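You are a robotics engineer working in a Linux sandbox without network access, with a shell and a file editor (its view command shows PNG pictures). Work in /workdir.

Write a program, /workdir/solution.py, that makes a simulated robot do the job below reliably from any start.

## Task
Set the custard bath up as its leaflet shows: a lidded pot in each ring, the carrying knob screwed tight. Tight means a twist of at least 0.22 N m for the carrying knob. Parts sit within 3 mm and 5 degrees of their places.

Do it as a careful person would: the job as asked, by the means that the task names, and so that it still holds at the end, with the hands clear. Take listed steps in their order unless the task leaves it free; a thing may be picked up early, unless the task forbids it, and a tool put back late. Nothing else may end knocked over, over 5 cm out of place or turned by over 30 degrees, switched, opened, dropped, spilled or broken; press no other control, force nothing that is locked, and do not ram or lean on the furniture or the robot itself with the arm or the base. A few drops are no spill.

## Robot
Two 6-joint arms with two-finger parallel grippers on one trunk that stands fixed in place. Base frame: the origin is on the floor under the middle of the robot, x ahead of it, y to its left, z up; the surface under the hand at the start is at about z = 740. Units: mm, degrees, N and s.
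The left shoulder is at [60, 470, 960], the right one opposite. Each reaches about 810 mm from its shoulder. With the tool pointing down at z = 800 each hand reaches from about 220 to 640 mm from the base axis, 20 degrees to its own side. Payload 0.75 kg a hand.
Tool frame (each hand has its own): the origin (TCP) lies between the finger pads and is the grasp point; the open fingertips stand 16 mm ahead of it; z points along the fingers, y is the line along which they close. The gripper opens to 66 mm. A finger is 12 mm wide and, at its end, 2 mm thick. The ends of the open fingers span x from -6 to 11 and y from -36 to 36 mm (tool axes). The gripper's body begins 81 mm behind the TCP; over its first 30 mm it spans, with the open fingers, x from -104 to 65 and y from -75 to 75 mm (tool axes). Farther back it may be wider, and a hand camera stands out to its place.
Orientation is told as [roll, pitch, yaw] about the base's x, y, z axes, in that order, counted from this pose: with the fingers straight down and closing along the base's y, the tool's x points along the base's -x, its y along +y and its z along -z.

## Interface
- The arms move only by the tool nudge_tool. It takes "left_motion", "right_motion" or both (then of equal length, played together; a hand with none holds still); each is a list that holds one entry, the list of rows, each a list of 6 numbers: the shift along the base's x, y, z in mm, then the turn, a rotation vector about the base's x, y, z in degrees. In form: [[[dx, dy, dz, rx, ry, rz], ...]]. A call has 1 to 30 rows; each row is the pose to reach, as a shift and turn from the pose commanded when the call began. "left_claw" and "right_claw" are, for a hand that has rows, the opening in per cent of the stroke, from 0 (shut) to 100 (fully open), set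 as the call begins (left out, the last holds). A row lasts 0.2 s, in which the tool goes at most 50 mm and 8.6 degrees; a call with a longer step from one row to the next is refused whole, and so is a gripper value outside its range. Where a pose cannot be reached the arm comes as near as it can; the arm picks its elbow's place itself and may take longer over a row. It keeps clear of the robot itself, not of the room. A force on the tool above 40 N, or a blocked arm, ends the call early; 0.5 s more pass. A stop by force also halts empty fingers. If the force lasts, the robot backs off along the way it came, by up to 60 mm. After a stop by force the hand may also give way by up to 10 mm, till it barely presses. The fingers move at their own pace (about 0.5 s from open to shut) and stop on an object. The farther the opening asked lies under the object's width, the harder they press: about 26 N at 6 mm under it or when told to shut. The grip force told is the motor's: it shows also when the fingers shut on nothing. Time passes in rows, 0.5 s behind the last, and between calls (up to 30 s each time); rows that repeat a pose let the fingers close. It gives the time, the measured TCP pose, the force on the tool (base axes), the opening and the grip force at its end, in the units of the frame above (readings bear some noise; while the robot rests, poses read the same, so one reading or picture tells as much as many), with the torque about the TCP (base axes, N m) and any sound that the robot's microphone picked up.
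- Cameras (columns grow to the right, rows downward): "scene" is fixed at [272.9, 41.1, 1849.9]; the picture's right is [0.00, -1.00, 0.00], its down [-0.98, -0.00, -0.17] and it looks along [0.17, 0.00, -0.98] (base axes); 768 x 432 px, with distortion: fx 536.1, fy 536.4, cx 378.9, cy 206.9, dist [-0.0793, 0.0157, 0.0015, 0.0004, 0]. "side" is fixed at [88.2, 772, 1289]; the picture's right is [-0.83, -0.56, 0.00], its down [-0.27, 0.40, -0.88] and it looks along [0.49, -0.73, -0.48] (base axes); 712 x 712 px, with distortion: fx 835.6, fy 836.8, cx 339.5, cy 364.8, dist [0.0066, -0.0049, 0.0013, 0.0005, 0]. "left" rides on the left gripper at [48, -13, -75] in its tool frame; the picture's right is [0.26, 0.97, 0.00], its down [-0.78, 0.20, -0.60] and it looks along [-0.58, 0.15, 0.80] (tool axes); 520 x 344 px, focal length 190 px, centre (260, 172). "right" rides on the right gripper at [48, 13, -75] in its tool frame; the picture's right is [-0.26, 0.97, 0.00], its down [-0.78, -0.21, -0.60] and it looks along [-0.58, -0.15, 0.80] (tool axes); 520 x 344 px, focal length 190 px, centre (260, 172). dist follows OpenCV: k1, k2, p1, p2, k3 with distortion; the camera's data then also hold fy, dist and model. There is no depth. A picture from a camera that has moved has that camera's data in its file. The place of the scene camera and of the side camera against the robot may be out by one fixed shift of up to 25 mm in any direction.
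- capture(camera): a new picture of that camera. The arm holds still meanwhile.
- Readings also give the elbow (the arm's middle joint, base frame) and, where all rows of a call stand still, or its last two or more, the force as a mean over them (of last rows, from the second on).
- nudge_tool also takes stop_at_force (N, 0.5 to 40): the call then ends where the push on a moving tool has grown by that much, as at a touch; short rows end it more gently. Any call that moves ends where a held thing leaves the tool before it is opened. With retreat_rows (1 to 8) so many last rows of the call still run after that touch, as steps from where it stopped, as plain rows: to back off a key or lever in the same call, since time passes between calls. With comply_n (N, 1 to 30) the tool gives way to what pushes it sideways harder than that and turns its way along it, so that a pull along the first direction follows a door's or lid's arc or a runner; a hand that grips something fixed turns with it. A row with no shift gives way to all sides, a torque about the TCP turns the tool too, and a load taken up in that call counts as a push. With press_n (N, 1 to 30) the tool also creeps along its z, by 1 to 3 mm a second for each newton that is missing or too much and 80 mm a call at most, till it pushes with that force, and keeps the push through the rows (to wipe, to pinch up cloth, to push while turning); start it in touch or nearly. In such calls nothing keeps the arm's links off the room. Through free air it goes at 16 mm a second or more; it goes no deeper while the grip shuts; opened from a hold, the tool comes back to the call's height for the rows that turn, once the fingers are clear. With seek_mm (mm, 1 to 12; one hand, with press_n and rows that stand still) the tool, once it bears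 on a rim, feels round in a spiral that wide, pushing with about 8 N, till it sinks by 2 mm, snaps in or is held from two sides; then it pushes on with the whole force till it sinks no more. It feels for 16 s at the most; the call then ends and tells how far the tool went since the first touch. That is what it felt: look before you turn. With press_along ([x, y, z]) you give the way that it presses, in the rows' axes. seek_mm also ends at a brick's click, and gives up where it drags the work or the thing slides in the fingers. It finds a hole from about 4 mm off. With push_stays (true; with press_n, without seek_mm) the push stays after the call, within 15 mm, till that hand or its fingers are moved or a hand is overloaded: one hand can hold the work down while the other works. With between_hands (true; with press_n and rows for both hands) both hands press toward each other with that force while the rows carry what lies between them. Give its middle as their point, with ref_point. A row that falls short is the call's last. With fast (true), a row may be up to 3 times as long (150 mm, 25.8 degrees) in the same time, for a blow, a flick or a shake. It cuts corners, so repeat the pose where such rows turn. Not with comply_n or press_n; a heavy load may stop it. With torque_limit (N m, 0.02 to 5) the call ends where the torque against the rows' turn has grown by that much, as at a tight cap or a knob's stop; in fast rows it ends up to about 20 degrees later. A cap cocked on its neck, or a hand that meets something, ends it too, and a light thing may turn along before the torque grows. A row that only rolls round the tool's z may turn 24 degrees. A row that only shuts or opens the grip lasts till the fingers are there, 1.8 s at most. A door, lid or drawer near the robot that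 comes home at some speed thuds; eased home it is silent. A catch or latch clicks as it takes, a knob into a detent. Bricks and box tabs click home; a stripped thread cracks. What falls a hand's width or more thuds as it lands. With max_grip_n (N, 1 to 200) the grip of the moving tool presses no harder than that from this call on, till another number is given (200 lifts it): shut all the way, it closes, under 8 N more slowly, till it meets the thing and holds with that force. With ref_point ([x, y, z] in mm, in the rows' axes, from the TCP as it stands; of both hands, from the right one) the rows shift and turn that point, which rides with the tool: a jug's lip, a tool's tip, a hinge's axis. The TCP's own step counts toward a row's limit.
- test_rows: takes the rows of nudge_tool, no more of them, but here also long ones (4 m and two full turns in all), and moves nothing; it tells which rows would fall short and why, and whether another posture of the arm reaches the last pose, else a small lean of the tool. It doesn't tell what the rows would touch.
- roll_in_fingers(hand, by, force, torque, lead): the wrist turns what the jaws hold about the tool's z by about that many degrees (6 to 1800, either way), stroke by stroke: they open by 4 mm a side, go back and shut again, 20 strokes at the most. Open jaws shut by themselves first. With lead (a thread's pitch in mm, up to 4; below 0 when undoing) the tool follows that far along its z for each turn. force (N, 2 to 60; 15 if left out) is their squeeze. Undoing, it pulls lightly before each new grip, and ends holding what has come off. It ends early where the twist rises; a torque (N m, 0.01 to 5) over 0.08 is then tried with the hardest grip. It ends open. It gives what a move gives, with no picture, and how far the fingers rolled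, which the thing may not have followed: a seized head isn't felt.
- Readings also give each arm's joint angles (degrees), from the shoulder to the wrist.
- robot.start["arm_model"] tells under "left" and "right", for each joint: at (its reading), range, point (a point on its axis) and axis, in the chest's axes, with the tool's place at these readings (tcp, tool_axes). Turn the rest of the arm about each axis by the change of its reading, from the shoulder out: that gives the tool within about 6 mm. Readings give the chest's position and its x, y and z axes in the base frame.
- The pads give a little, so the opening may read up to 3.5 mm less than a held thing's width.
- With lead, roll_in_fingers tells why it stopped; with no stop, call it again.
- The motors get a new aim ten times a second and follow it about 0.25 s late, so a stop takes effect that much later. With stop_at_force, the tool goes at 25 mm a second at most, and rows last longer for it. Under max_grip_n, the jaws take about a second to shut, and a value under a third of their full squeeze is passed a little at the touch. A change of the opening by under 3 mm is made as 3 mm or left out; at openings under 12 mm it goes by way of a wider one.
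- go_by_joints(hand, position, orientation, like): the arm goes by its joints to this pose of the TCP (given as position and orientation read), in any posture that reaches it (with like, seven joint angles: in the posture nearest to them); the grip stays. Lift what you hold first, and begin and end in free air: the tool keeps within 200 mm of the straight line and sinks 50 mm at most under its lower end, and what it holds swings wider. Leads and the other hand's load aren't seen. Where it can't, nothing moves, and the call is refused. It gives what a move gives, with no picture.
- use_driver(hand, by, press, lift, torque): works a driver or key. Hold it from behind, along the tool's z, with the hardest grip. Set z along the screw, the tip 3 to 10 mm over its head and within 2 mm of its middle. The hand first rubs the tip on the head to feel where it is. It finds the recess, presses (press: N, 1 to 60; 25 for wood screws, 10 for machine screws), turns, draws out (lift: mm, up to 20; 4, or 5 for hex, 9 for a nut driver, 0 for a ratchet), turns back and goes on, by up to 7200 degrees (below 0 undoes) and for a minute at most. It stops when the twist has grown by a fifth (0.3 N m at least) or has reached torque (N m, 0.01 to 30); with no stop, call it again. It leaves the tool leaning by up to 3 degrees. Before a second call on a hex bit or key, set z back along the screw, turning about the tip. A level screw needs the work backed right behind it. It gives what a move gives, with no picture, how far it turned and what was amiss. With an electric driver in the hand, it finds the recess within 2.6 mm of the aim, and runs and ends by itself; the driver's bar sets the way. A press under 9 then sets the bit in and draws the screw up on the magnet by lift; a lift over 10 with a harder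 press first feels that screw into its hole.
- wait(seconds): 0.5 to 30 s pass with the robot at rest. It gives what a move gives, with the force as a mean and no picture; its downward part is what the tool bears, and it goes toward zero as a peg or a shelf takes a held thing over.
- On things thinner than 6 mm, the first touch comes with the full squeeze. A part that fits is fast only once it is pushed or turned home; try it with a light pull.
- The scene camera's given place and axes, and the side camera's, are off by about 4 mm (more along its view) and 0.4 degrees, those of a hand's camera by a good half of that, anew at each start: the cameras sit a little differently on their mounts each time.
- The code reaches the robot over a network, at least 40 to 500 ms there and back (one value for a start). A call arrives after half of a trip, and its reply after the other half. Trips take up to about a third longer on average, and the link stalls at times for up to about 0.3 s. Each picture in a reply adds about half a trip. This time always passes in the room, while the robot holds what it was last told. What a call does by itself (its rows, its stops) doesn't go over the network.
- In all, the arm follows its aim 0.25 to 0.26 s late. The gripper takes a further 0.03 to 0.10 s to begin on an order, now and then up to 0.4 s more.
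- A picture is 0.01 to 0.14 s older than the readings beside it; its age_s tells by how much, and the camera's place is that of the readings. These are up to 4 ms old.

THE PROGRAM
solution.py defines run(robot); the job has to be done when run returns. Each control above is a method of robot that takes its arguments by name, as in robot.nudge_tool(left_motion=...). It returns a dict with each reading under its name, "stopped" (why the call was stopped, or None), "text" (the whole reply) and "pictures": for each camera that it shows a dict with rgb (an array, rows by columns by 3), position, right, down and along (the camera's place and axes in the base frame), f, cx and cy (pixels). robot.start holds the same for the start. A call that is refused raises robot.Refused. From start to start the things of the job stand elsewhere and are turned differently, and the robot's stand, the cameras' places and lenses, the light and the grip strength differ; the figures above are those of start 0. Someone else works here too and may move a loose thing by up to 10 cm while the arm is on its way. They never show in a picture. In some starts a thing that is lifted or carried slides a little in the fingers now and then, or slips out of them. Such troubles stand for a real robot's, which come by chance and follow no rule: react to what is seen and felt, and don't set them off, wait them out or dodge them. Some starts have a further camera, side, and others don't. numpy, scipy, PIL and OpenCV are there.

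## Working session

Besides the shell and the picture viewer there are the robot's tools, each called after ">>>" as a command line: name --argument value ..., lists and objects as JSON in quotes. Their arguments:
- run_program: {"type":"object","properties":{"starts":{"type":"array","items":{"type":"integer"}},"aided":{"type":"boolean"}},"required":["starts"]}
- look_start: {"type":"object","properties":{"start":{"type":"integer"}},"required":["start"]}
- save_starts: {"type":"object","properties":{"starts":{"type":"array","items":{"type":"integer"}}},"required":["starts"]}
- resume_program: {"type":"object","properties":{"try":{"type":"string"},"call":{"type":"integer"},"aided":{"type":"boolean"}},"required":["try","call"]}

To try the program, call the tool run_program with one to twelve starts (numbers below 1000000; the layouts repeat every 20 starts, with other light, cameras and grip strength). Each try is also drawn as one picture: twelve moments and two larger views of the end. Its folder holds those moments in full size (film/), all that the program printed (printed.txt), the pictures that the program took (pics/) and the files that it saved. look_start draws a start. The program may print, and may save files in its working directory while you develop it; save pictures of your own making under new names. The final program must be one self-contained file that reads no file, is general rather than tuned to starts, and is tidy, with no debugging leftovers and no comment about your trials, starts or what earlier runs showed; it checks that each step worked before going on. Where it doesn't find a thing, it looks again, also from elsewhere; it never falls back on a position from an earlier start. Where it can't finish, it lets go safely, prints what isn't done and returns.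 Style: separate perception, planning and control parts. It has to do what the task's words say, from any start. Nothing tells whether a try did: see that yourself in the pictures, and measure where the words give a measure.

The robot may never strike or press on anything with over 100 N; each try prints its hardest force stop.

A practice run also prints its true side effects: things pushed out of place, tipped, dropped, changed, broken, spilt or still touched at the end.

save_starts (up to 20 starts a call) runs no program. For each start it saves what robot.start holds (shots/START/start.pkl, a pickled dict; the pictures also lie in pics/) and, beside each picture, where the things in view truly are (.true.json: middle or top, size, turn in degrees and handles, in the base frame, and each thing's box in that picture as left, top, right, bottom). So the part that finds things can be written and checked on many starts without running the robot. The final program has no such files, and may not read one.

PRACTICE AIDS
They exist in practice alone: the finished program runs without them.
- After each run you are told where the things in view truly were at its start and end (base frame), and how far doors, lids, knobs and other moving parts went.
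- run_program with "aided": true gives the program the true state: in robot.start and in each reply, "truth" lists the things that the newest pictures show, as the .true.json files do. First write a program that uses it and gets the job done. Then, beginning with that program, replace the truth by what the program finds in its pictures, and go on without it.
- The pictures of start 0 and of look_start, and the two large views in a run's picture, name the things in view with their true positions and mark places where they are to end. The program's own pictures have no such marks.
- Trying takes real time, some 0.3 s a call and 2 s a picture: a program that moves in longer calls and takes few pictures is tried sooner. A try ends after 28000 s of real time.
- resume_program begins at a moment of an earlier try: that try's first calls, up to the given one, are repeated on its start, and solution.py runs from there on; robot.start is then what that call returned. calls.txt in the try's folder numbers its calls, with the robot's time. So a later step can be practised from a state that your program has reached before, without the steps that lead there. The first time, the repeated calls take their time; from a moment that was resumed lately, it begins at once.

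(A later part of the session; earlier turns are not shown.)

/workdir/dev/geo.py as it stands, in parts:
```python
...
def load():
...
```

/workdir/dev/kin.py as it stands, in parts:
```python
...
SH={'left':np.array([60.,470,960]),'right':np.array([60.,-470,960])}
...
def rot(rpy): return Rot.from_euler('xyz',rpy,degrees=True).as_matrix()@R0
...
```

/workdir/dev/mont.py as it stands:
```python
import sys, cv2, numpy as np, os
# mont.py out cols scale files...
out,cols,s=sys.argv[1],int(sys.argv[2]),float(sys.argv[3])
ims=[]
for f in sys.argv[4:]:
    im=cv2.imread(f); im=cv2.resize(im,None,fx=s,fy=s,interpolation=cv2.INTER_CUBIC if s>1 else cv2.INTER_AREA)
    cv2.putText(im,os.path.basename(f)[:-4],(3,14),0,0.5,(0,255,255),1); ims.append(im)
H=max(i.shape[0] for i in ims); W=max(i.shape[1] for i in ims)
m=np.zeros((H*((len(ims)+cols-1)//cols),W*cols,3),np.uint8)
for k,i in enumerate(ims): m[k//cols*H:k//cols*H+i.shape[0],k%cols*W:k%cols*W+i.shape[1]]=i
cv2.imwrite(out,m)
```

```bash
cd /workdir; cat dev/geo.py; cat dev/geo3.py; cat solution.py | tail -40
```

```text
"""offline bundle: part dimensions + true camera poses"""
import sys; sys.path.insert(0,'dev')
from kin import *
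import pickle, cv2, json
np.set_printoptions(precision=2,suppress=True,linewidth=200)
D=dict(pan_ro=106,pan_ri=103,pan_z=42,pan_zi=41,post=6,post_z=109,post_t=4.5,post_zt=113,
 tri_r=91,tri_z=9,hub_ro=13.3,hub_ri=9,hub_z=27,sl_ro=14.5,sl_ri=10,sl_z=15,
 ring_c=41,ring_ro=34,ring_ri=28,ring_z=3,tube_o=11,tube_i=6.5,tube_z=66,
 pot_ro=26,pot_ri=23,pot_z=58,lid_r=27,lid_z=7,bud_r=8.5,knob_r=16.5,knob_z=29,board=140,board_z=9.5)
FIX=('pot_z','tube_z','hub_z','sl_z','knob_z')
def circ(r,z,cx=0,cy=0,n=48):
    a=np.arange(n)*2*np.pi/n
    return np.c_[cx+r*np.cos(a),cy+r*np.sin(a),np.full(n,z)],np.c_[-np.sin(a),np.cos(a),0*a]
def seg(a,b,n=8):
    a,b=np.array(a,float),np.array(b,float); t=(np.arange(n)[:,None]+1)/(n+1)
    return a+(b-a)*t,np.tile((b-a)/np.linalg.norm(b-a),(n,1))
def sq(h,z,n=5):
    c=[(h,h),(-h,h),(-h,-h),(h,-h)]
    return [seg((*c[i],z),(*c[(i+1)%4],z),n) for i in range(4)]
def limb(r,z0,z1,eye):
    d=np.hypot(*eye[:2]); a=np.arctan2(eye[1],eye[0]); b=np.arccos(min(r/d,1))
    return [seg((r*np.cos(a+s*b),r*np.sin(a+s*b),z0),(r*np.cos(a+s*b),r*np.sin(a+s*b),z1),5) for s in (1,-1)]
def facing(c,eye,sign):
    P,T=c; N=np.c_[T[:,1],-T[:,0]]
    return P,T,sign*np.einsum('ij,ij->i',N,(eye-P)[:,:2])>0
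def model(k,d,eye):
    far=lambda c:facing(c,eye,-1); near=lambda c:facing(c,eye,1)
    if k=='pan':
        h=d['post']
        L=[far(circ(d['pan_ro'],d['pan_z'],n=150)),circ(d['pan_ri'],d['pan_zi'],n=150)]+[near(c) for c in sq(h,d['post_z'],4)]+[near(c) for c in sq(d['post_t'],d['post_zt'],3)]
        for sx in(1,-1):
            for sy in(1,-1):
                P,T=seg((sx*h,sy*h,50),(sx*h,sy*h,105),14); L.append((P,T,np.full(14,(eye[0]*sx>h)!=(eye[1]*sy>h))))
    if k=='trivet': L=[far(circ(d['tri_r'],d['tri_z'],n=120)),far(circ(d['hub_ro'],d['hub_z'],n=24)),circ(d['hub_ri'],d['hub_z'],n=24)]
    if k=='sleeve': L=[far(circ(d['sl_ro'],d['sl_z'],n=24)),circ(d['sl_ri'],d['sl_z'],n=24),near(circ(d['sl_ro'],0.3,n=24))]
    if k=='holder':
        c=d['ring_c']; L=[f(circ(r,d['ring_z'],x*c,y*c,36)) for x in(1,-1) for y in(1,-1) for r,f in((d['ring_ro'],far),(d['ring_ri'],near))]+sq(d['tube_o'],d['tube_z'])+sq(d['tube_i'],d['tube_z'])
    if k=='pot': L=[circ(d['pot_ro'],d['pot_z']),near(circ(d['pot_ri'],d['pot_z']))]
    if k=='lid': L=[circ(d['lid_r'],d['lid_z'])]
    if k=='knob': L=[far(circ(d['knob_r'],d['knob_z'],n=24))]
    if k=='board': L=[far(c) for c in sq(d['board'],d['board_z'],25)]
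    return [np.concatenate(x) for x in zip(*[(c[0],c[1],c[2] if len(c)>2 else np.ones(len(c[0]),bool)) for c in L])]
def world0():
    W=[('pan',(546,-28,740),-86),('board',(555,-330,740),0),('holder',(610,-385,750),0),('knob',(640,-235,750),0)]
    W+=[('pot',(x,y,750),0) for x,y in((540,-230),(455,-230),(455,-315),(455,-400))]
    W+=[('board',(536,295,740),-8),('trivet',(584,329,750),0),('sleeve',(601,181,750),0)]+[('lid',(x,y,750),0) for x,y in((494,195),(420,210),(431,294),(443,378))]
    return [[k,np.array(p,float),float(y)] for k,p,y in W]
OCC=dict(pan=(0,0),pot=(26,58),lid=(9,30),holder=(17,66),knob=(19,29),trivet=(14,27),sleeve=(14.5,15),board=(0,0))
def fmask(h):
    m=np.ones((344,520),np.uint8)
    for P in([(197,142),(206,160),(170,344),(0,344),(0,205),(85,192)],[(319,110),(520,118),(520,344),(430,344),(318,131)]): cv2.fillPoly(m,[np.array(P)],0)
    return m if h=='right' else cv2.erode(m[:,::-1].copy(),np.ones((7,7)))
class V:
    def __init__(s,h,p,st,name):
        s.h=h; s.name=name; s.im=p['rgb'].astype(np.float32); s.Rc=Rot.from_matrix(np.c_[p['right'],p['down'],p['along']]).as_matrix(); s.pc=np.array(p['position']); s.f=p['f']
        s.tcp=np.array(st[h+'_position']); s.x=np.zeros(6); s.mask=fmask(h); s.q=qread(h,st); s.Rt=rot(st[h+'_orientation']); s.F=st[h+'_wrist_force']
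    def cam(s,x):
        Q=Rot.from_rotvec(x[3:],degrees=True).as_matrix(); return Q@s.Rc,s.tcp+x[:3]+Q@(s.pc-s.tcp)
    def pts(s,W,d,x,eye=None):
        R,c=s.cam(x); eye=s.cam(s.x)[1]; P=[];T=[];M=[];I=[]
        for i,(k,p,y) in enumerate(W):
            Q=Rz(np.radians(y)); a,b,m=model(k,d,Q.T@(eye-p)); P.append(a@Q.T+p);T.append(b@Q.T);M.append(m);I.append(np.full(len(m),i))
        P,T,M,I=map(np.concatenate,(P,T,M,I))
        pr=lambda X:(lambda C:C[:,:2]/np.maximum(C[:,2:],1)*s.f+[259.5,171.5])((X-c)@R)
        return pr(P),pr(P+T*.1),M,P,I
def occl(P,I,eye,W):
    o=np.zeros(len(P),bool)
    for i,(k,p,y) in enumerate(W):
        r,h=OCC[k]
        if k=='pan': r,h=106,45
        if not r: continue
        d=eye-P; tm=np.clip((p[2]+h-1-P[:,2])/d[:,2],0,1)
        t=np.clip(((p-P)[:,:2]*d[:,:2]).sum(1)/(d[:,:2]**2).sum(1),0,tm)
        o|=(np.linalg.norm((P+d*t[:,None]-p)[:,:2],axis=1)<r+np.where(I==i,-1,2))&(tm>0)&((I!=i)|(k!='pan'))
    return o
def match(v,W,d,L):
    u,u2,M,P,I=v.pts(W,d,v.x); t=u2-u; t/=np.linalg.norm(t,axis=1)[:,None]+1e-12; n=np.c_[t[:,1],-t[:,0]]
    eye=v.cam(v.x)[1]
    ok=M&(u[:,0]>3)&(u[:,0]<516)&(u[:,1]>3)&(u[:,1]<340)&(np.linalg.norm(P-eye,axis=1)<420)&~occl(P,I,eye,W)
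    ok[ok]=v.mask[u[ok,1].astype(int),u[ok,0].astype(int)]>0
    u=u[ok];n=n[ok];t=t[ok]; S=np.arange(-L-1,L+1.01,.25)
    G=(u[:,None]+n[:,None]*S[:,None])
    C=sum(cv2.remap(v.im,(G+k*t[:,None]).astype(np.float32),None,cv2.INTER_CUBIC) for k in(-1,0,1))/3
    g=np.linalg.norm(C[:,6:]-C[:,:-6],axis=2); S=S[3:-3]
    pk=np.zeros_like(g); pk[:,1:-1]=g[:,1:-1]*((g[:,1:-1]>=g[:,2:])&(g[:,1:-1]>g[:,:-2]))
    j=np.clip((np.minimum(pk,60)*np.exp(-.5*(S/(L*.6))**2)).argmax(1),1,len(S)-2); r=np.arange(len(j))
    a,b,c=g[r,j-1],g[r,j],g[r,j+1]; off=S[j]+.25*np.clip(.5*(a-c)/(a-2*b+c-1e-9),-1,1)
    w=np.clip((pk[r,j]-10)/30,0,1)
    return ok,n,u+n*off[:,None],w,off
def fitcam(v,W,d,Ls=(10,10,7,5,4,3,2,2)):
    for L in Ls:
        ok,n,tg,w,off=match(v,W,d,L)
        f=lambda x:((v.pts(W,d,x)[0][ok]-tg)*n).sum(1)
        r=f(v.x); J=np.stack([(f(v.x+e*.01)-r)/.01 for e in np.eye(6)],1); dx=np.zeros(6)
        for it in range(6):
            ww=w/(1+((r+J@dx)/(L/5))**2)**2; dx=-np.linalg.solve(J.T@(J*ww[:,None])+np.eye(6)*.05,J.T@(ww*r)+.01*v.x)
        v.x=v.x+dx
    return (w*(abs(off)<.7)).sum()/len(w),len(w)
def draw(v,W,d,s=3):
    im=cv2.resize(v.im.astype(np.uint8),None,fx=s,fy=s,interpolation=cv2.INTER_CUBIC)[...,::-1].copy()
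    ok=match(v,W,d,2)[0]
    for u in v.pts(W,d,v.x)[0][ok]: cv2.circle(im,tuple(((u+.5)*s-.5).round().astype(int)),1,(0,255,0),-1)
    return im
def load():
    Vs=[]
    s,L=pickle.load(open('runs/003_start0/log.pkl','rb')); st=s
    for i,(n,t,k,r) in enumerate(L):
        if n!='capture': st=r
        elif k['camera'] in SH: Vs.append(V(k['camera'],r['pictures'][k['camera']],st,f'3:{i}'))
    s,L=pickle.load(open('runs/004_start0/log.pkl','rb'))
    for i,e in enumerate(L):
        if e['name']=='capture' and e['args']['camera'] in SH: h=e['args']['camera']; Vs.append(V(h,e['reply']['pictures'][h],e['state'],f'4:{i}'))
    return Vs
if __name__=='__main__':
    Vs=load(); W=world0(); prev=np.zeros(6)
    for v in Vs:
        best=None
        for x0 in(np.zeros(6),prev):
            v.x=x0.copy(); sc=fitcam(v,W,D)
            if best is None or sc[0]>best[0][0]: best=(sc,v.x)
        v.sc,v.x=best; prev=v.x
        print(v.name,v.h,v.tcp,v.x,v.Rt.T@v.x[3:],np.round(v.sc,2))
    pickle.dump([(v.name,v.x,v.sc) for v in Vs],open('dev/cams.pkl','wb'))
import sys; sys.path.insert(0,'dev')
from geo import *
Vs=load(); W,d,C=pickle.load(open('dev/geo.pkl','rb'))
for v,(n,x,sc) in zip(Vs,C): v.x=x; v.sc=sc
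def basis(v):
    J=jac(v.h,v.q); Jd=np.r_[J[:3]*1000*np.pi/180,J[3:]]
    q=np.radians(v.q); p,R=fk(v.h,v.q)
    rad=np.array([np.cos(q[0]),np.sin(q[0]),0])
    hand=R[:,2]@rad
    t2=np.sin(q[1]+q[2])+.3*hand; t1=1.4*np.sin(q[1]+UPA)+t2
    m=np.cross(R[:,2],[0,0,-1.])
    t4=m@J[3:,4]; t3=m@J[3:,3]
    mount=np.block([[R,np.zeros((3,3))],[np.zeros((3,3)),R]])
    return np.c_[Jd,Jd[:,1]*t1,Jd[:,2]*t2,Jd[:,3]*t3,Jd[:,4]*t4,mount,np.eye(6)]
sig=np.r_[.5,.5,.5,2,2,2,.3,.5,1,1,3,3,3,2,2,2,3,3,3,.3,.3,.3]
out=[]
for h in SH:
    G=[v for v in Vs if v.h==h and v.sc[0]>.7]
    w=np.array([1,1,1,5,5,5.])
    A=np.vstack([basis(v)*w[:,None] for v in G]); b=np.concatenate([v.x*w for v in G])
    th=np.linalg.solve(A.T@A+np.diag(.3/sig**2),A.T@b); print(h,th)
    for v in Vs:
        if v.h==h:
            if v in G: print(v.name,v.x-basis(v)@th)
            v.pred=basis(v)@th
pickle.dump([(v.name,v.x if v.sc[0]>.7 else v.pred,v.sc) for v in Vs],open('dev/cams.pkl','wb'))
        LOG.append(dict(name=name,tag=tag,args=k,reply=r,cmd=dict(s.cmd),state=s.last))
        x=[l for l in r['text'].split('\n') if not l.startswith(('left_','right_','chest','clock','taken','stops so')) and 'joints allow' not in l]
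        if x: print('   !',len(LOG),tag,x)
        return r
    def rows(s,h,poses,tag='',**k):
        p0,Q=s.cmd[h]
        rows=[[float(v) for v in np.r_[p-p0,Rot.from_matrix(R@Q.T).as_rotvec(degrees=True)]] for p,R in poses]
        s.cmd[h]=poses[-1]
        r=s.call('nudge_tool',tag,**{h+'_motion':[rows]},**k)
        if r['stopped']: s.cmd[h]=s.pose(h)
        return r
    def line(s,h,p,R=None,step=30,tag='',**k):
        p0,Q=s.cmd[h]; p=np.array(p,float); R=Q if R is None else R
        rv=Rot.from_matrix(R@Q.T).as_rotvec()
        n=int(max(1,np.ceil(np.linalg.norm(p-p0)/step),np.ceil(np.degrees(np.linalg.norm(rv))/7)))
        P=[(p0+(p-p0)*t,Rot.from_rotvec(rv*t).as_matrix()@Q) for t in np.arange(1,n+1)/n]
        for i in range(0,n,30): r=s.rows(h,P[i:i+30],tag,**k)
        return r
    def joint(s,h,q,tag='',step=3):
        q0=ik(h,*s.cmd[h]); n=int(max(1,np.ceil((np.abs(q-q0)*[1,1,1,.6,.6,.6]).max()/step)))
        P=[fk(h,q0+(q-q0)*t) for t in np.arange(1,n+1)/n]
        for i in range(0,n,20): r=s.rows(h,P[i:i+20],tag)
        return r
    def snap(s,c,tag=''):
        return s.call('capture',tag,camera=c)
    def show(s,h,t=''):
        r=s.last; print(t,h,'cmd',np.round(s.cmd[h][0],1),'at',r[h+'_position'],r[h+'_orientation'],'F',r[h+'_wrist_force'],r[h+'_ft_torque'],'w',r[h+'_gripper_width'],r[h+'_grasp_force'])
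    def save(s):
        pickle.dump((s.r.start,LOG),open('log.pkl','wb'))
def run(robot):
    b=Bot(robot)
    try:
        for h,s in (('left',1),('right',-1)):
            p=[330,s*170,900]
            r=b.call('go_by_joints',hand=h,position=p,orientation=[0,0,s*100.]); b.cmd[h]=(np.array(p,float),rot([0,0,s*100])); b.show(h); print(r[h+'_joint angles'],r['clock'])
            for c in (100,70,35,0):
                b.rows(h,[b.cmd[h]]*2,**{h+'_claw':c}); b.show(h); b.snap(h)
        b.snap('side'); b.snap('scene')
    finally:
        b.save()
```

View /workdir/start0/pics/000_scene.png

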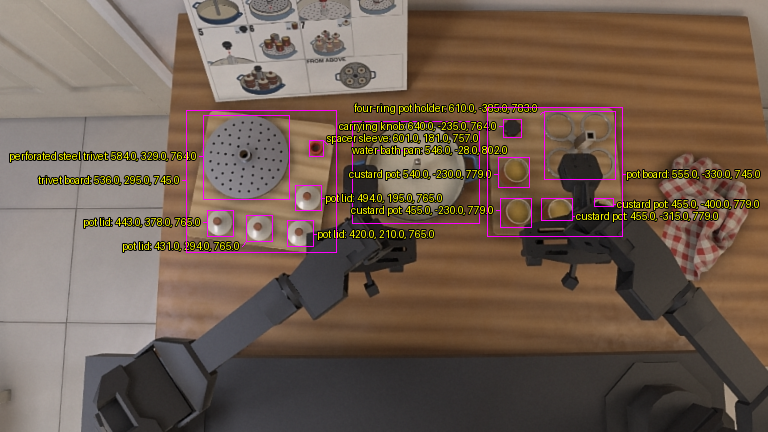

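View /workdir/start0/pics/000_side.png

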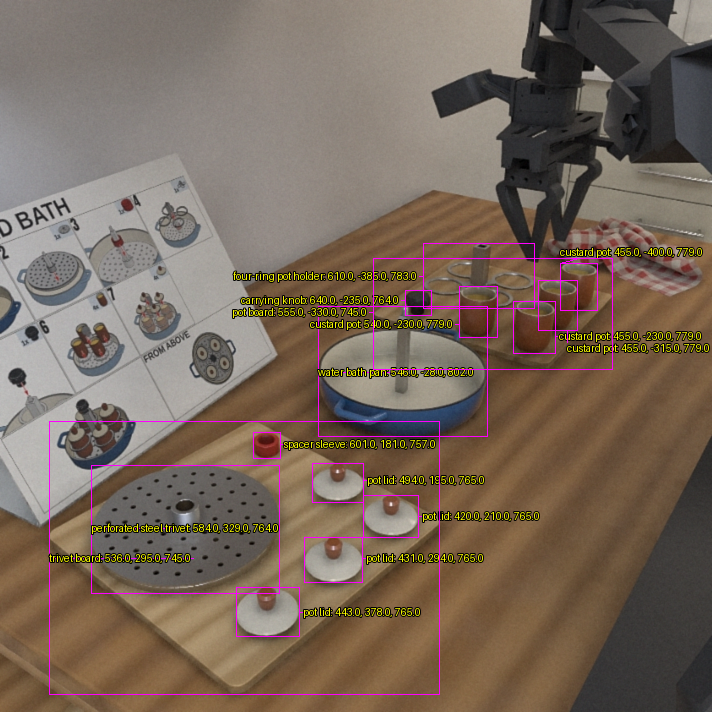

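```bash
cd /workdir; ls runs/006_start0/pics runs/004_start0/pics; python dev/mont.py dev/a.png 4 1 $(ls runs/006_start0/pics/*left.png | tail -4) $(ls runs/006_start5/pics/*right.png| tail -4) $(ls runs/006_start16/pics/*right.png| tail -4); cat shots/0/pics/*scene.true.json | head -c 3500
```

```text
runs/004_start0/pics:
000_left.json
000_left.png
000_right.json
000_right.png
000_scene.json
000_scene.png
000_side.json
000_side.png
228_right.json
228_right.png
233_right.json
233_right.png
237_right.json
237_right.png
242_right.json
242_right.png
246_right.json
246_right.png
250_right.json
250_right.png
255_right.json
255_right.png
259_right.json
259_right.png
264_right.json
264_right.png
267_right.json
267_right.png
271_right.json
271_right.png
276_right.json
276_right.png
277_side.json
277_side.png
281_right.json
281_right.png
285_right.json
285_right.png
292_right.json
292_right.png
294_right.json
294_right.png
295_side.json
295_side.png
299_right.json
299_right.png
301_right.json
301_right.png
304_right.json
304_right.png
306_right.json
306_right.png
307_side.json
307_side.png

runs/006_start0/pics:
000_left.json
000_left.png
000_right.json
000_right.png
000_scene.json
000_scene.png
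000_side.json
000_side.png
003_left.json
003_left.png
006_left.json
006_left.png
008_left.json
008_left.png
010_left.json
010_left.png
014_right.json
014_right.png
016_right.json
016_right.png
019_right.json
019_right.png
021_right.json
021_right.png
022_side.json
022_side.png
023_scene.json
023_scene.png
{"time_s": 0.0, "things": [{"name": "water bath pan", "centre": [546.0, -28.0, 802.0], "size": [270.0, 212.0, 124.0], "yaw": -86.0, "tilt": 0, "foot_top_z": [740.0, 863.0], "box": [352, 121, 479, 223]}, {"name": "perforated steel trivet", "centre": [584.0, 329.0, 764.0], "size": [182.0, 182.0, 27.0], "yaw": -98.0, "tilt": 0, "foot_top_z": [750.0, 777.0], "box": [203, 115, 289, 199]}, {"name": "spacer sleeve", "centre": [601.0, 181.0, 757.0], "size": [29.0, 29.0, 15.0], "yaw": -98.0, "tilt": 0, "foot_top_z": [750.0, 765.0], "box": [309, 140, 323, 156]}, {"name": "four-ring pot holder", "centre": [610.0, -385.0, 783.0], "size": [150.0, 150.0, 66.0], "yaw": -90.0, "tilt": 0, "foot_top_z": [750.0, 816.0], "box": [544, 111, 615, 179]}, {"name": "custard pot", "centre": [540.0, -230.0, 779.0], "size": [52.0, 52.0, 58.0], "yaw": -90.0, "tilt": 0, "foot_top_z": [750.0, 808.0], "box": [498, 157, 529, 187]}, {"name": "pot lid", "centre": [494.0, 195.0, 765.0], "size": [54.0, 54.0, 30.0], "yaw": -98.0, "tilt": 0, "foot_top_z": [750.0, 780.0], "box": [295, 185, 321, 210]}, {"name": "custard pot", "centre": [455.0, -230.0, 779.0], "size": [52.0, 52.0, 58.0], "yaw": -90.0, "tilt": 0, "foot_top_z": [750.0, 808.0], "box": [500, 198, 531, 227]}, {"name": "pot lid", "centre": [420.0, 210.0, 765.0], "size": [54.0, 54.0, 30.0], "yaw": -98.0, "tilt": 0, "foot_top_z": [750.0, 780.0], "box": [287, 220, 313, 246]}, {"name": "custard pot", "centre": [455.0, -315.0, 779.0], "size": [52.0, 52.0,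 58.0], "yaw": -90.0, "tilt": 0, "foot_top_z": [750.0, 808.0], "box": [541, 198, 572, 220]}, {"name": "pot lid", "centre": [431.0, 294.0, 765.0], "size": [54.0, 54.0, 30.0], "yaw": -98.0, "tilt": 0, "foot_top_z": [750.0, 780.0], "box": [246, 215, 272, 241]}, {"name": "custard pot", "centre": [455.0, -400.0, 779.0], "size": [52.0, 52.0, 58.0], "yaw": -90.0, "tilt": 0, "foot_top_z": [750.0, 808.0], "box": [594, 198, 613, 206]}, {"name": "pot lid", "centre": [443.0, 378.0, 765.0], "size": [54.0, 54.0, 30.0], "yaw": -98.0, "tilt": 0, "foot_top_z": [750.0, 780.0], "box": [207, 210, 233, 236]}, {"name": "carrying knob", "centre": [640.0, -235.0, 764.0], "size": [38.0, 38.0, 29.0], "yaw": -90.0, "tilt": 0, "foot_top_z": [750.0, 779.0], "box": [503, 119, 521, 137]}, {"name": "pot board", "centre": [555.0, -330.0, 745.0], "size": [280.0, 280.0, 10.0], "yaw": -90.0, "tilt": 0, "foot_top_z": [740.0, 750.0], "box": [487, 107, 622, 236]}, {"name": "trivet board", "centre": [536.0, 295.0, 745.0], "size": [280.0, 280.0, 10.0], "yaw": -98.0, "tilt": 0, "foot_top_z": [740.0, 750.0], "box": [186, 110, 336, 252]}]}
```

View /workdir/dev/a.png

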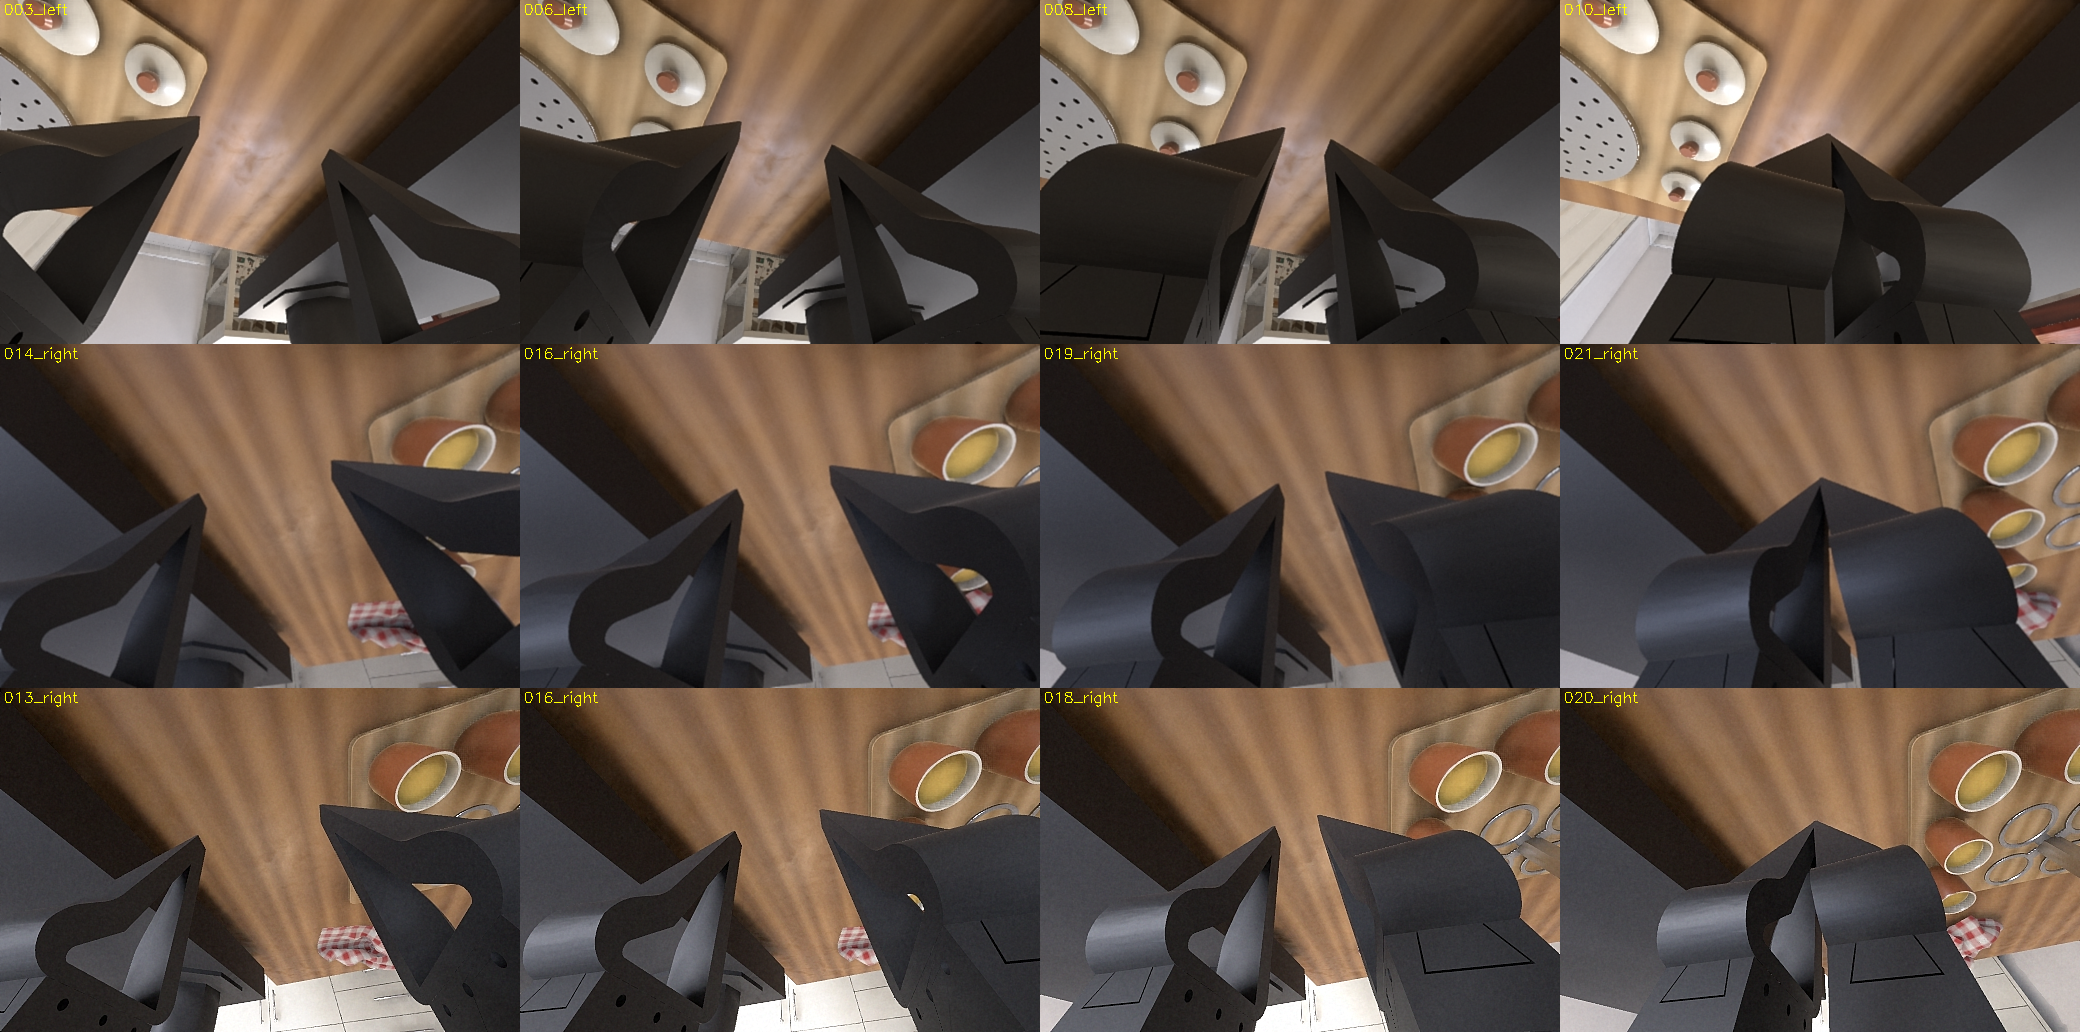

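```bash
cd /workdir; python dev/mont.py dev/a.png 4 0.9 $(ls runs/004_start0/pics/*right.png | tail -12); python - <<'E'
import pickle,sys
sys.path.insert(0,'dev')
s,L=pickle.load(open('runs/004_start0/log.pkl','rb'))
for i,e in enumerate(L):
    if e['name']=='capture' and e['args']['camera']=='right': print(i+1,e['tag'],e['state']['right_position'],e['state']['right_orientation'])
print(s.keys()); print({k:(v if k!='rgb' else v.shape) for k,v in s['pictures']['right'].items()}); print({k:(v if k!='rgb' else v.shape) for k,v in s['pictures']['scene'].items()})
E
python dev/mont.py dev/b.png 3 0.9 $(ls runs/004_start0/pics/*side.png | tail -3)
```

```text
196  [399.4, -255.0, 910.1] [-0.1, -23.8, 1.5]
200  [324.9, -116.6, 963.1] [-0.1, -12.9, 21.3]
204  [409.9, -228.1, 918.6] [1.2, -14.9, 50.4]
208  [440.0, -264.2, 976.5] [0.5, -25.0, 6.4]
212  [363.6, -273.4, 919.1] [0.8, -8.4, 40.4]
216  [368.9, -168.1, 1004.8] [1.2, -13.5, 66.3]
220  [443.9, -90.7, 908.6] [1.3, -28.8, 60.0]
224  [384.4, -215.6, 1002.2] [0.4, -21.7, 3.0]
228  [356.5, -213.4, 1003.7] [0.8, -7.4, 39.5]
231  [517.2, -57.6, 932.3] [0.7, -35.1, 41.7]
235  [523.9, -48.9, 882.8] [0.8, -45.2, 41.8]
239  [544.2, -29.5, 875.2] [0.8, -49.9, 41.8]
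244  [526.2, -35.4, 883.0] [0.7, -50.1, 20.0]
248  [536.2, -46.4, 881.9] [0.9, -50.2, 65.4]
254  [519.2, -65.5, 925.8] [0.5, 32.8, -125.2]
256  [542.1, -33.6, 884.1] [0.2, 35.3, -125.5]
260  [636.5, -237.5, 926.2] [0.6, 33.0, -144.8]
262  [638.3, -236.7, 851.6] [0.6, 33.6, -144.8]
265  [607.9, -384.8, 888.8] [0.2, 27.4, -158.3]
267  [609.0, -385.1, 855.1] [0.6, 28.7, -158.1]
dict_keys(['stopped', 'text', 'clock', 'left_position', 'left_orientation', 'left_wrist_force', 'left_ft_torque', 'left_gripper_width', 'left_grasp_force', 'left_joint angles', 'left_elbow', 'right_position', 'right_orientation', 'right_wrist_force', 'right_ft_torque', 'right_gripper_width', 'right_grasp_force', 'right_joint angles', 'right_elbow', 'chest position', 'chest axes', 'truth', 'pictures', 'arm_model'])
{'position': array([ 310. , -203.7, 1133.8]), 'right': array([ 0.2531,  0.9673, -0.0151]), 'down': array([ 0.7834, -0.1957,  0.5899]), 'along': array([ 0.5678, -0.1612, -0.8073]), 'f': 189.8, 'cx': 260.0, 'cy': 172.0, 'age_s': 0.092, 'rgb': (344, 520, 3)}
{'position': array([ 272.9,   41.1, 1849.9]), 'right': array([ 8.e-04, -1.e+00,  0.e+00]), 'down': array([-9.850e-01, -8.000e-04, -1.725e-01]), 'along': array([ 1.725e-01,  1.000e-04, -9.850e-01]), 'f': 536.1, 'cx': 378.9, 'cy': 206.9, 'fy': 536.4, 'dist': array([-0.0793,  0.0157,  0.0015,  0.0004,  0.    ]), 'model': 'radial', 'age_s': 0.092, 'rgb': (432, 768, 3)}
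```

View /workdir/dev/a.png

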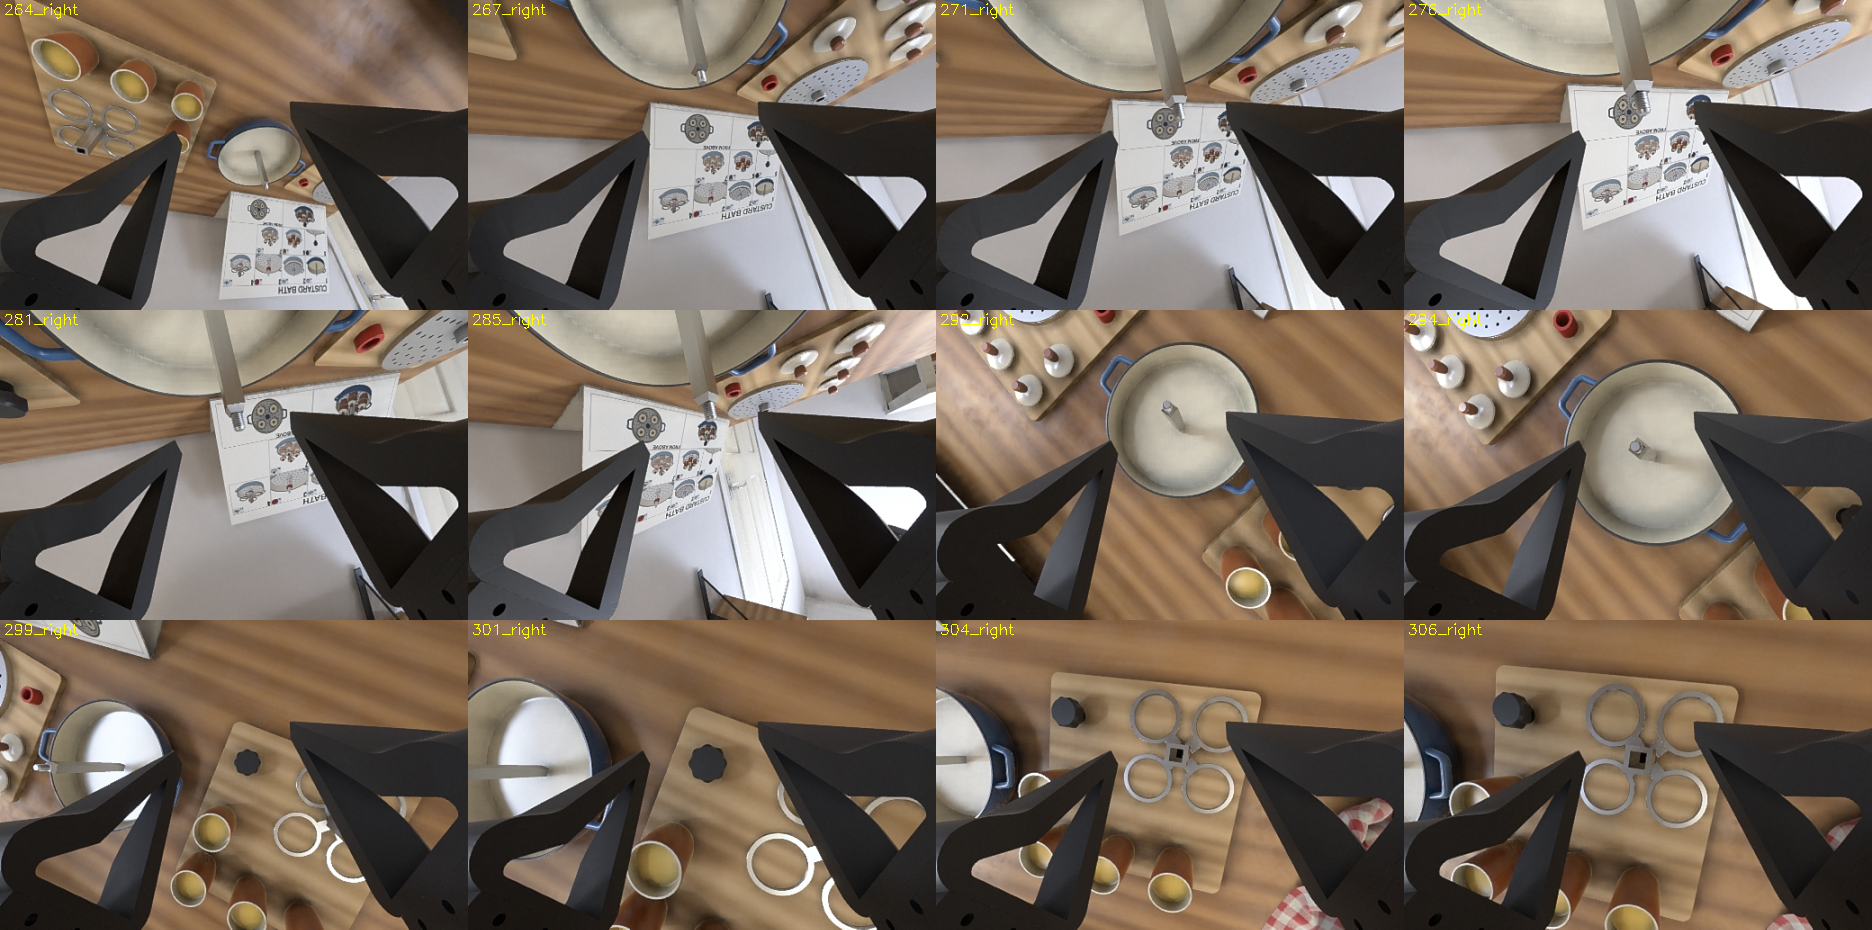

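View /workdir/dev/b.png

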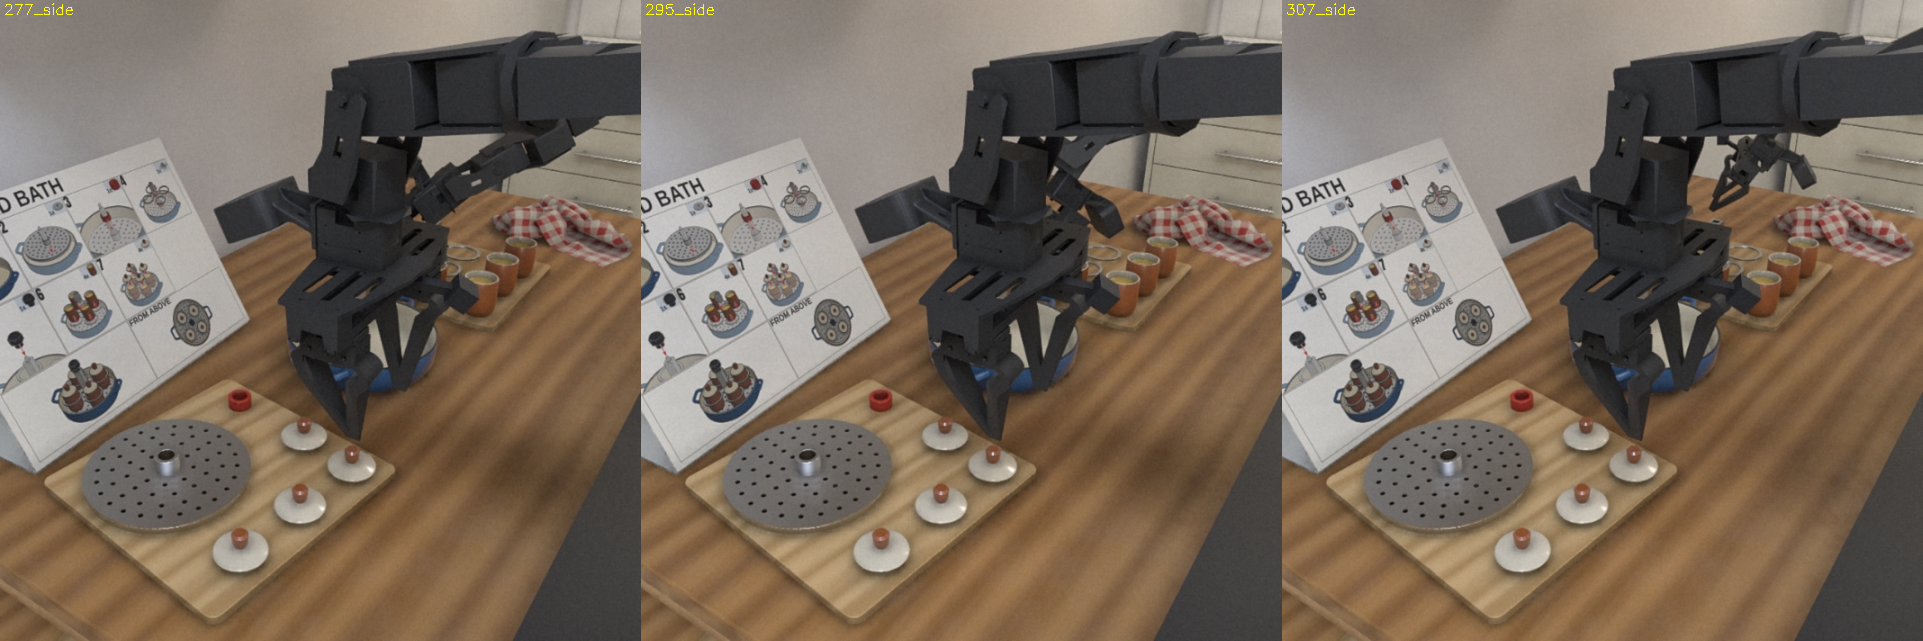

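```bash
cd /workdir; cat > dev/fing0.py <<'E'
import sys; sys.path.insert(0,'dev')
from kin import *
import pickle,cv2
np.set_printoptions(precision=2,suppress=True,linewidth=200)
def load():
    out=[]
    for n in (0,5,16):
        s,L=pickle.load(open(f'runs/006_start{n}/log.pkl','rb'))
        for e in L:
            if e['name']=='capture' and e['args']['camera'] in SH:
                h=e['args']['camera']; out.append(view(n,h,e['reply']['pictures'][h],e['state']))
    return out
def view(n,h,p,st):
    Rt=rot(st[h+'_orientation']); Rc=Rot.from_matrix(np.c_[p['right'],p['down'],p['along']]).as_matrix()
    return dict(n=n,h=h,im=p['rgb'],f=p['f'],c=np.array([p['cx'],p['cy']])-.5,R=Rt.T@Rc,t=Rt.T@(p['position']-st[h+'_position']),w=st[h+'_gripper_width'],keys=list(p))
if __name__=='__main__':
    V=load()
    for v in V[::4]: print(v['n'],v['h'],v['f'],v['c'],v['t'],v['R'][:,2],v['w'])
    print([v['w'] for v in V])
    for n in range(20):
        d=pickle.load(open(f'shots/{n}/start.pkl','rb')); print(n,[(round(v['f'],1),v['t'],v['im'].shape[:2],len(v['keys'])) for v in (view(n,h,d['pictures'][h],d) for h in SH)])
    ims=[]
    for v in V[12:16]:
        im=(255*(v['im']/255.)**.5).astype(np.uint8)[...,::-1]; im=cv2.resize(im,None,fx=2,fy=2,interpolation=cv2.INTER_CUBIC)[200:]
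        ims.append(im)
    cv2.imwrite('dev/a.png',np.vstack([np.hstack(ims[:2]),np.hstack(ims[2:])]))
E
python dev/fing0.py
```

```text
0 left 189.8 [259.5 171.5] [ 47.51 -12.93 -74.67] [-0.58  0.15  0.8 ] 66.0
0 right 189.8 [259.5 171.5] [ 46.63  12.32 -75.05] [-0.58 -0.15  0.8 ] 66.0
5 left 189.8 [259.5 171.5] [ 47.38 -11.9  -75.05] [-0.58  0.15  0.8 ] 65.9
5 right 189.8 [259.5 171.5] [ 47.98  13.37 -74.89] [-0.58 -0.15  0.8 ] 65.9
16 left 189.8 [259.5 171.5] [ 47.06 -12.65 -74.98] [-0.58  0.15  0.8 ] 66.0
16 right 189.8 [259.5 171.5] [ 47.32  13.15 -74.82] [-0.58 -0.15  0.8 ] 66.0
[66.0, 45.9, 22.9, 0.0, 66.0, 45.9, 22.9, 0.0, 65.9, 45.9, 23.0, 0.0, 65.9, 45.9, 23.0, 0.0, 66.0, 46.0, 23.2, 0.0, 66.0, 46.0, 23.2, 0.0]
0 [(189.8, array([ 47.01, -12.22, -74.97]), (344, 520), 9), (189.8, array([ 48.17,  11.78, -74.84]), (344, 520), 9)]
1 [(189.8, array([ 47.48, -12.82, -75.06]), (344, 520), 9), (189.8, array([ 48.57,  13.31, -75.03]), (344, 520), 9)]
2 [(189.8, array([ 47.31, -12.25, -74.75]), (344, 520), 9), (189.8, array([ 47.88,  11.61, -75.02]), (344, 520), 9)]
3 [(189.8, array([ 48.08, -13.01, -74.57]), (344, 520), 9), (189.8, array([ 47.2 ,  13.66, -75.13]), (344, 520), 9)]
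4 [(189.8, array([ 47.81, -12.09, -74.78]), (344, 520), 9), (189.8, array([ 46.51,  12.18, -74.93]), (344, 520), 9)]
5 [(189.8, array([ 47.88, -12.6 , -74.97]), (344, 520), 9), (189.8, array([ 47.06,  13.29, -75.04]), (344, 520), 9)]
6 [(189.8, array([ 47.14, -12.85, -74.87]), (344, 520), 9), (189.8, array([ 48.92,  12.33, -75.28]), (344, 520), 9)]
7 [(189.8, array([ 48.3 , -12.73, -74.67]), (344, 520), 9), (189.8, array([ 46.33,  12.66, -75.05]), (344, 520), 9)]
8 [(189.8, array([ 47.48, -13.33, -74.86]), (344, 520), 9), (189.8, array([ 48.4 ,  13.44, -75.03]), (344, 520), 9)]
9 [(189.8, array([ 47.91, -12.25, -74.74]), (344, 520), 9), (189.8, array([ 46.94,  11.28, -74.93]), (344, 520), 9)]
10 [(189.8, array([ 47.26, -12.82, -74.61]), (344, 520), 9), (189.8, array([ 48.82,  12.9 , -75.01]), (344, 520), 9)]
11 [(189.8, array([ 48.22, -12.63, -74.96]), (344, 520), 9), (189.8, array([ 47.  ,  12.6 , -75.07]), (344, 520), 9)]
12 [(189.8, array([ 47.64, -12.99, -74.92]), (344, 520), 9), (189.8, array([ 48.02,  13.68, -75.02]), (344, 520), 9)]
13 [(189.8, array([ 47.84, -13.02, -74.89]), (344, 520), 9), (189.8, array([ 47.99,  13.76, -75.02]), (344, 520), 9)]
14 [(189.8, array([ 48.28, -13.01, -74.87]), (344, 520), 9), (189.8, array([ 46.73,  13.38, -74.76]), (344, 520), 9)]
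15 [(189.8, array([ 47.94, -13.22, -75.09]), (344, 520), 9), (189.8, array([ 47.66,  13.46, -75.1 ]), (344, 520), 9)]
16 [(189.8, array([ 47.67, -12.12, -74.5 ]), (344, 520), 9), (189.8, array([ 47.11,  11.94, -75.13]), (344, 520), 9)]
17 [(189.8, array([ 47.88, -12.84, -74.75]), (344, 520), 9), (189.8, array([ 47.49,  13.53, -74.95]), (344, 520), 9)]
18 [(189.8, array([ 47.11, -12.48, -74.93]), (344, 520), 9), (189.8, array([ 48.37,  12.48, -74.85]), (344, 520), 9)]
19 [(189.8, array([ 48.34, -12.84, -74.78]), (344, 520), 9), (189.8, array([ 47.79,  13.66, -74.62]), (344, 520), 9)]
```

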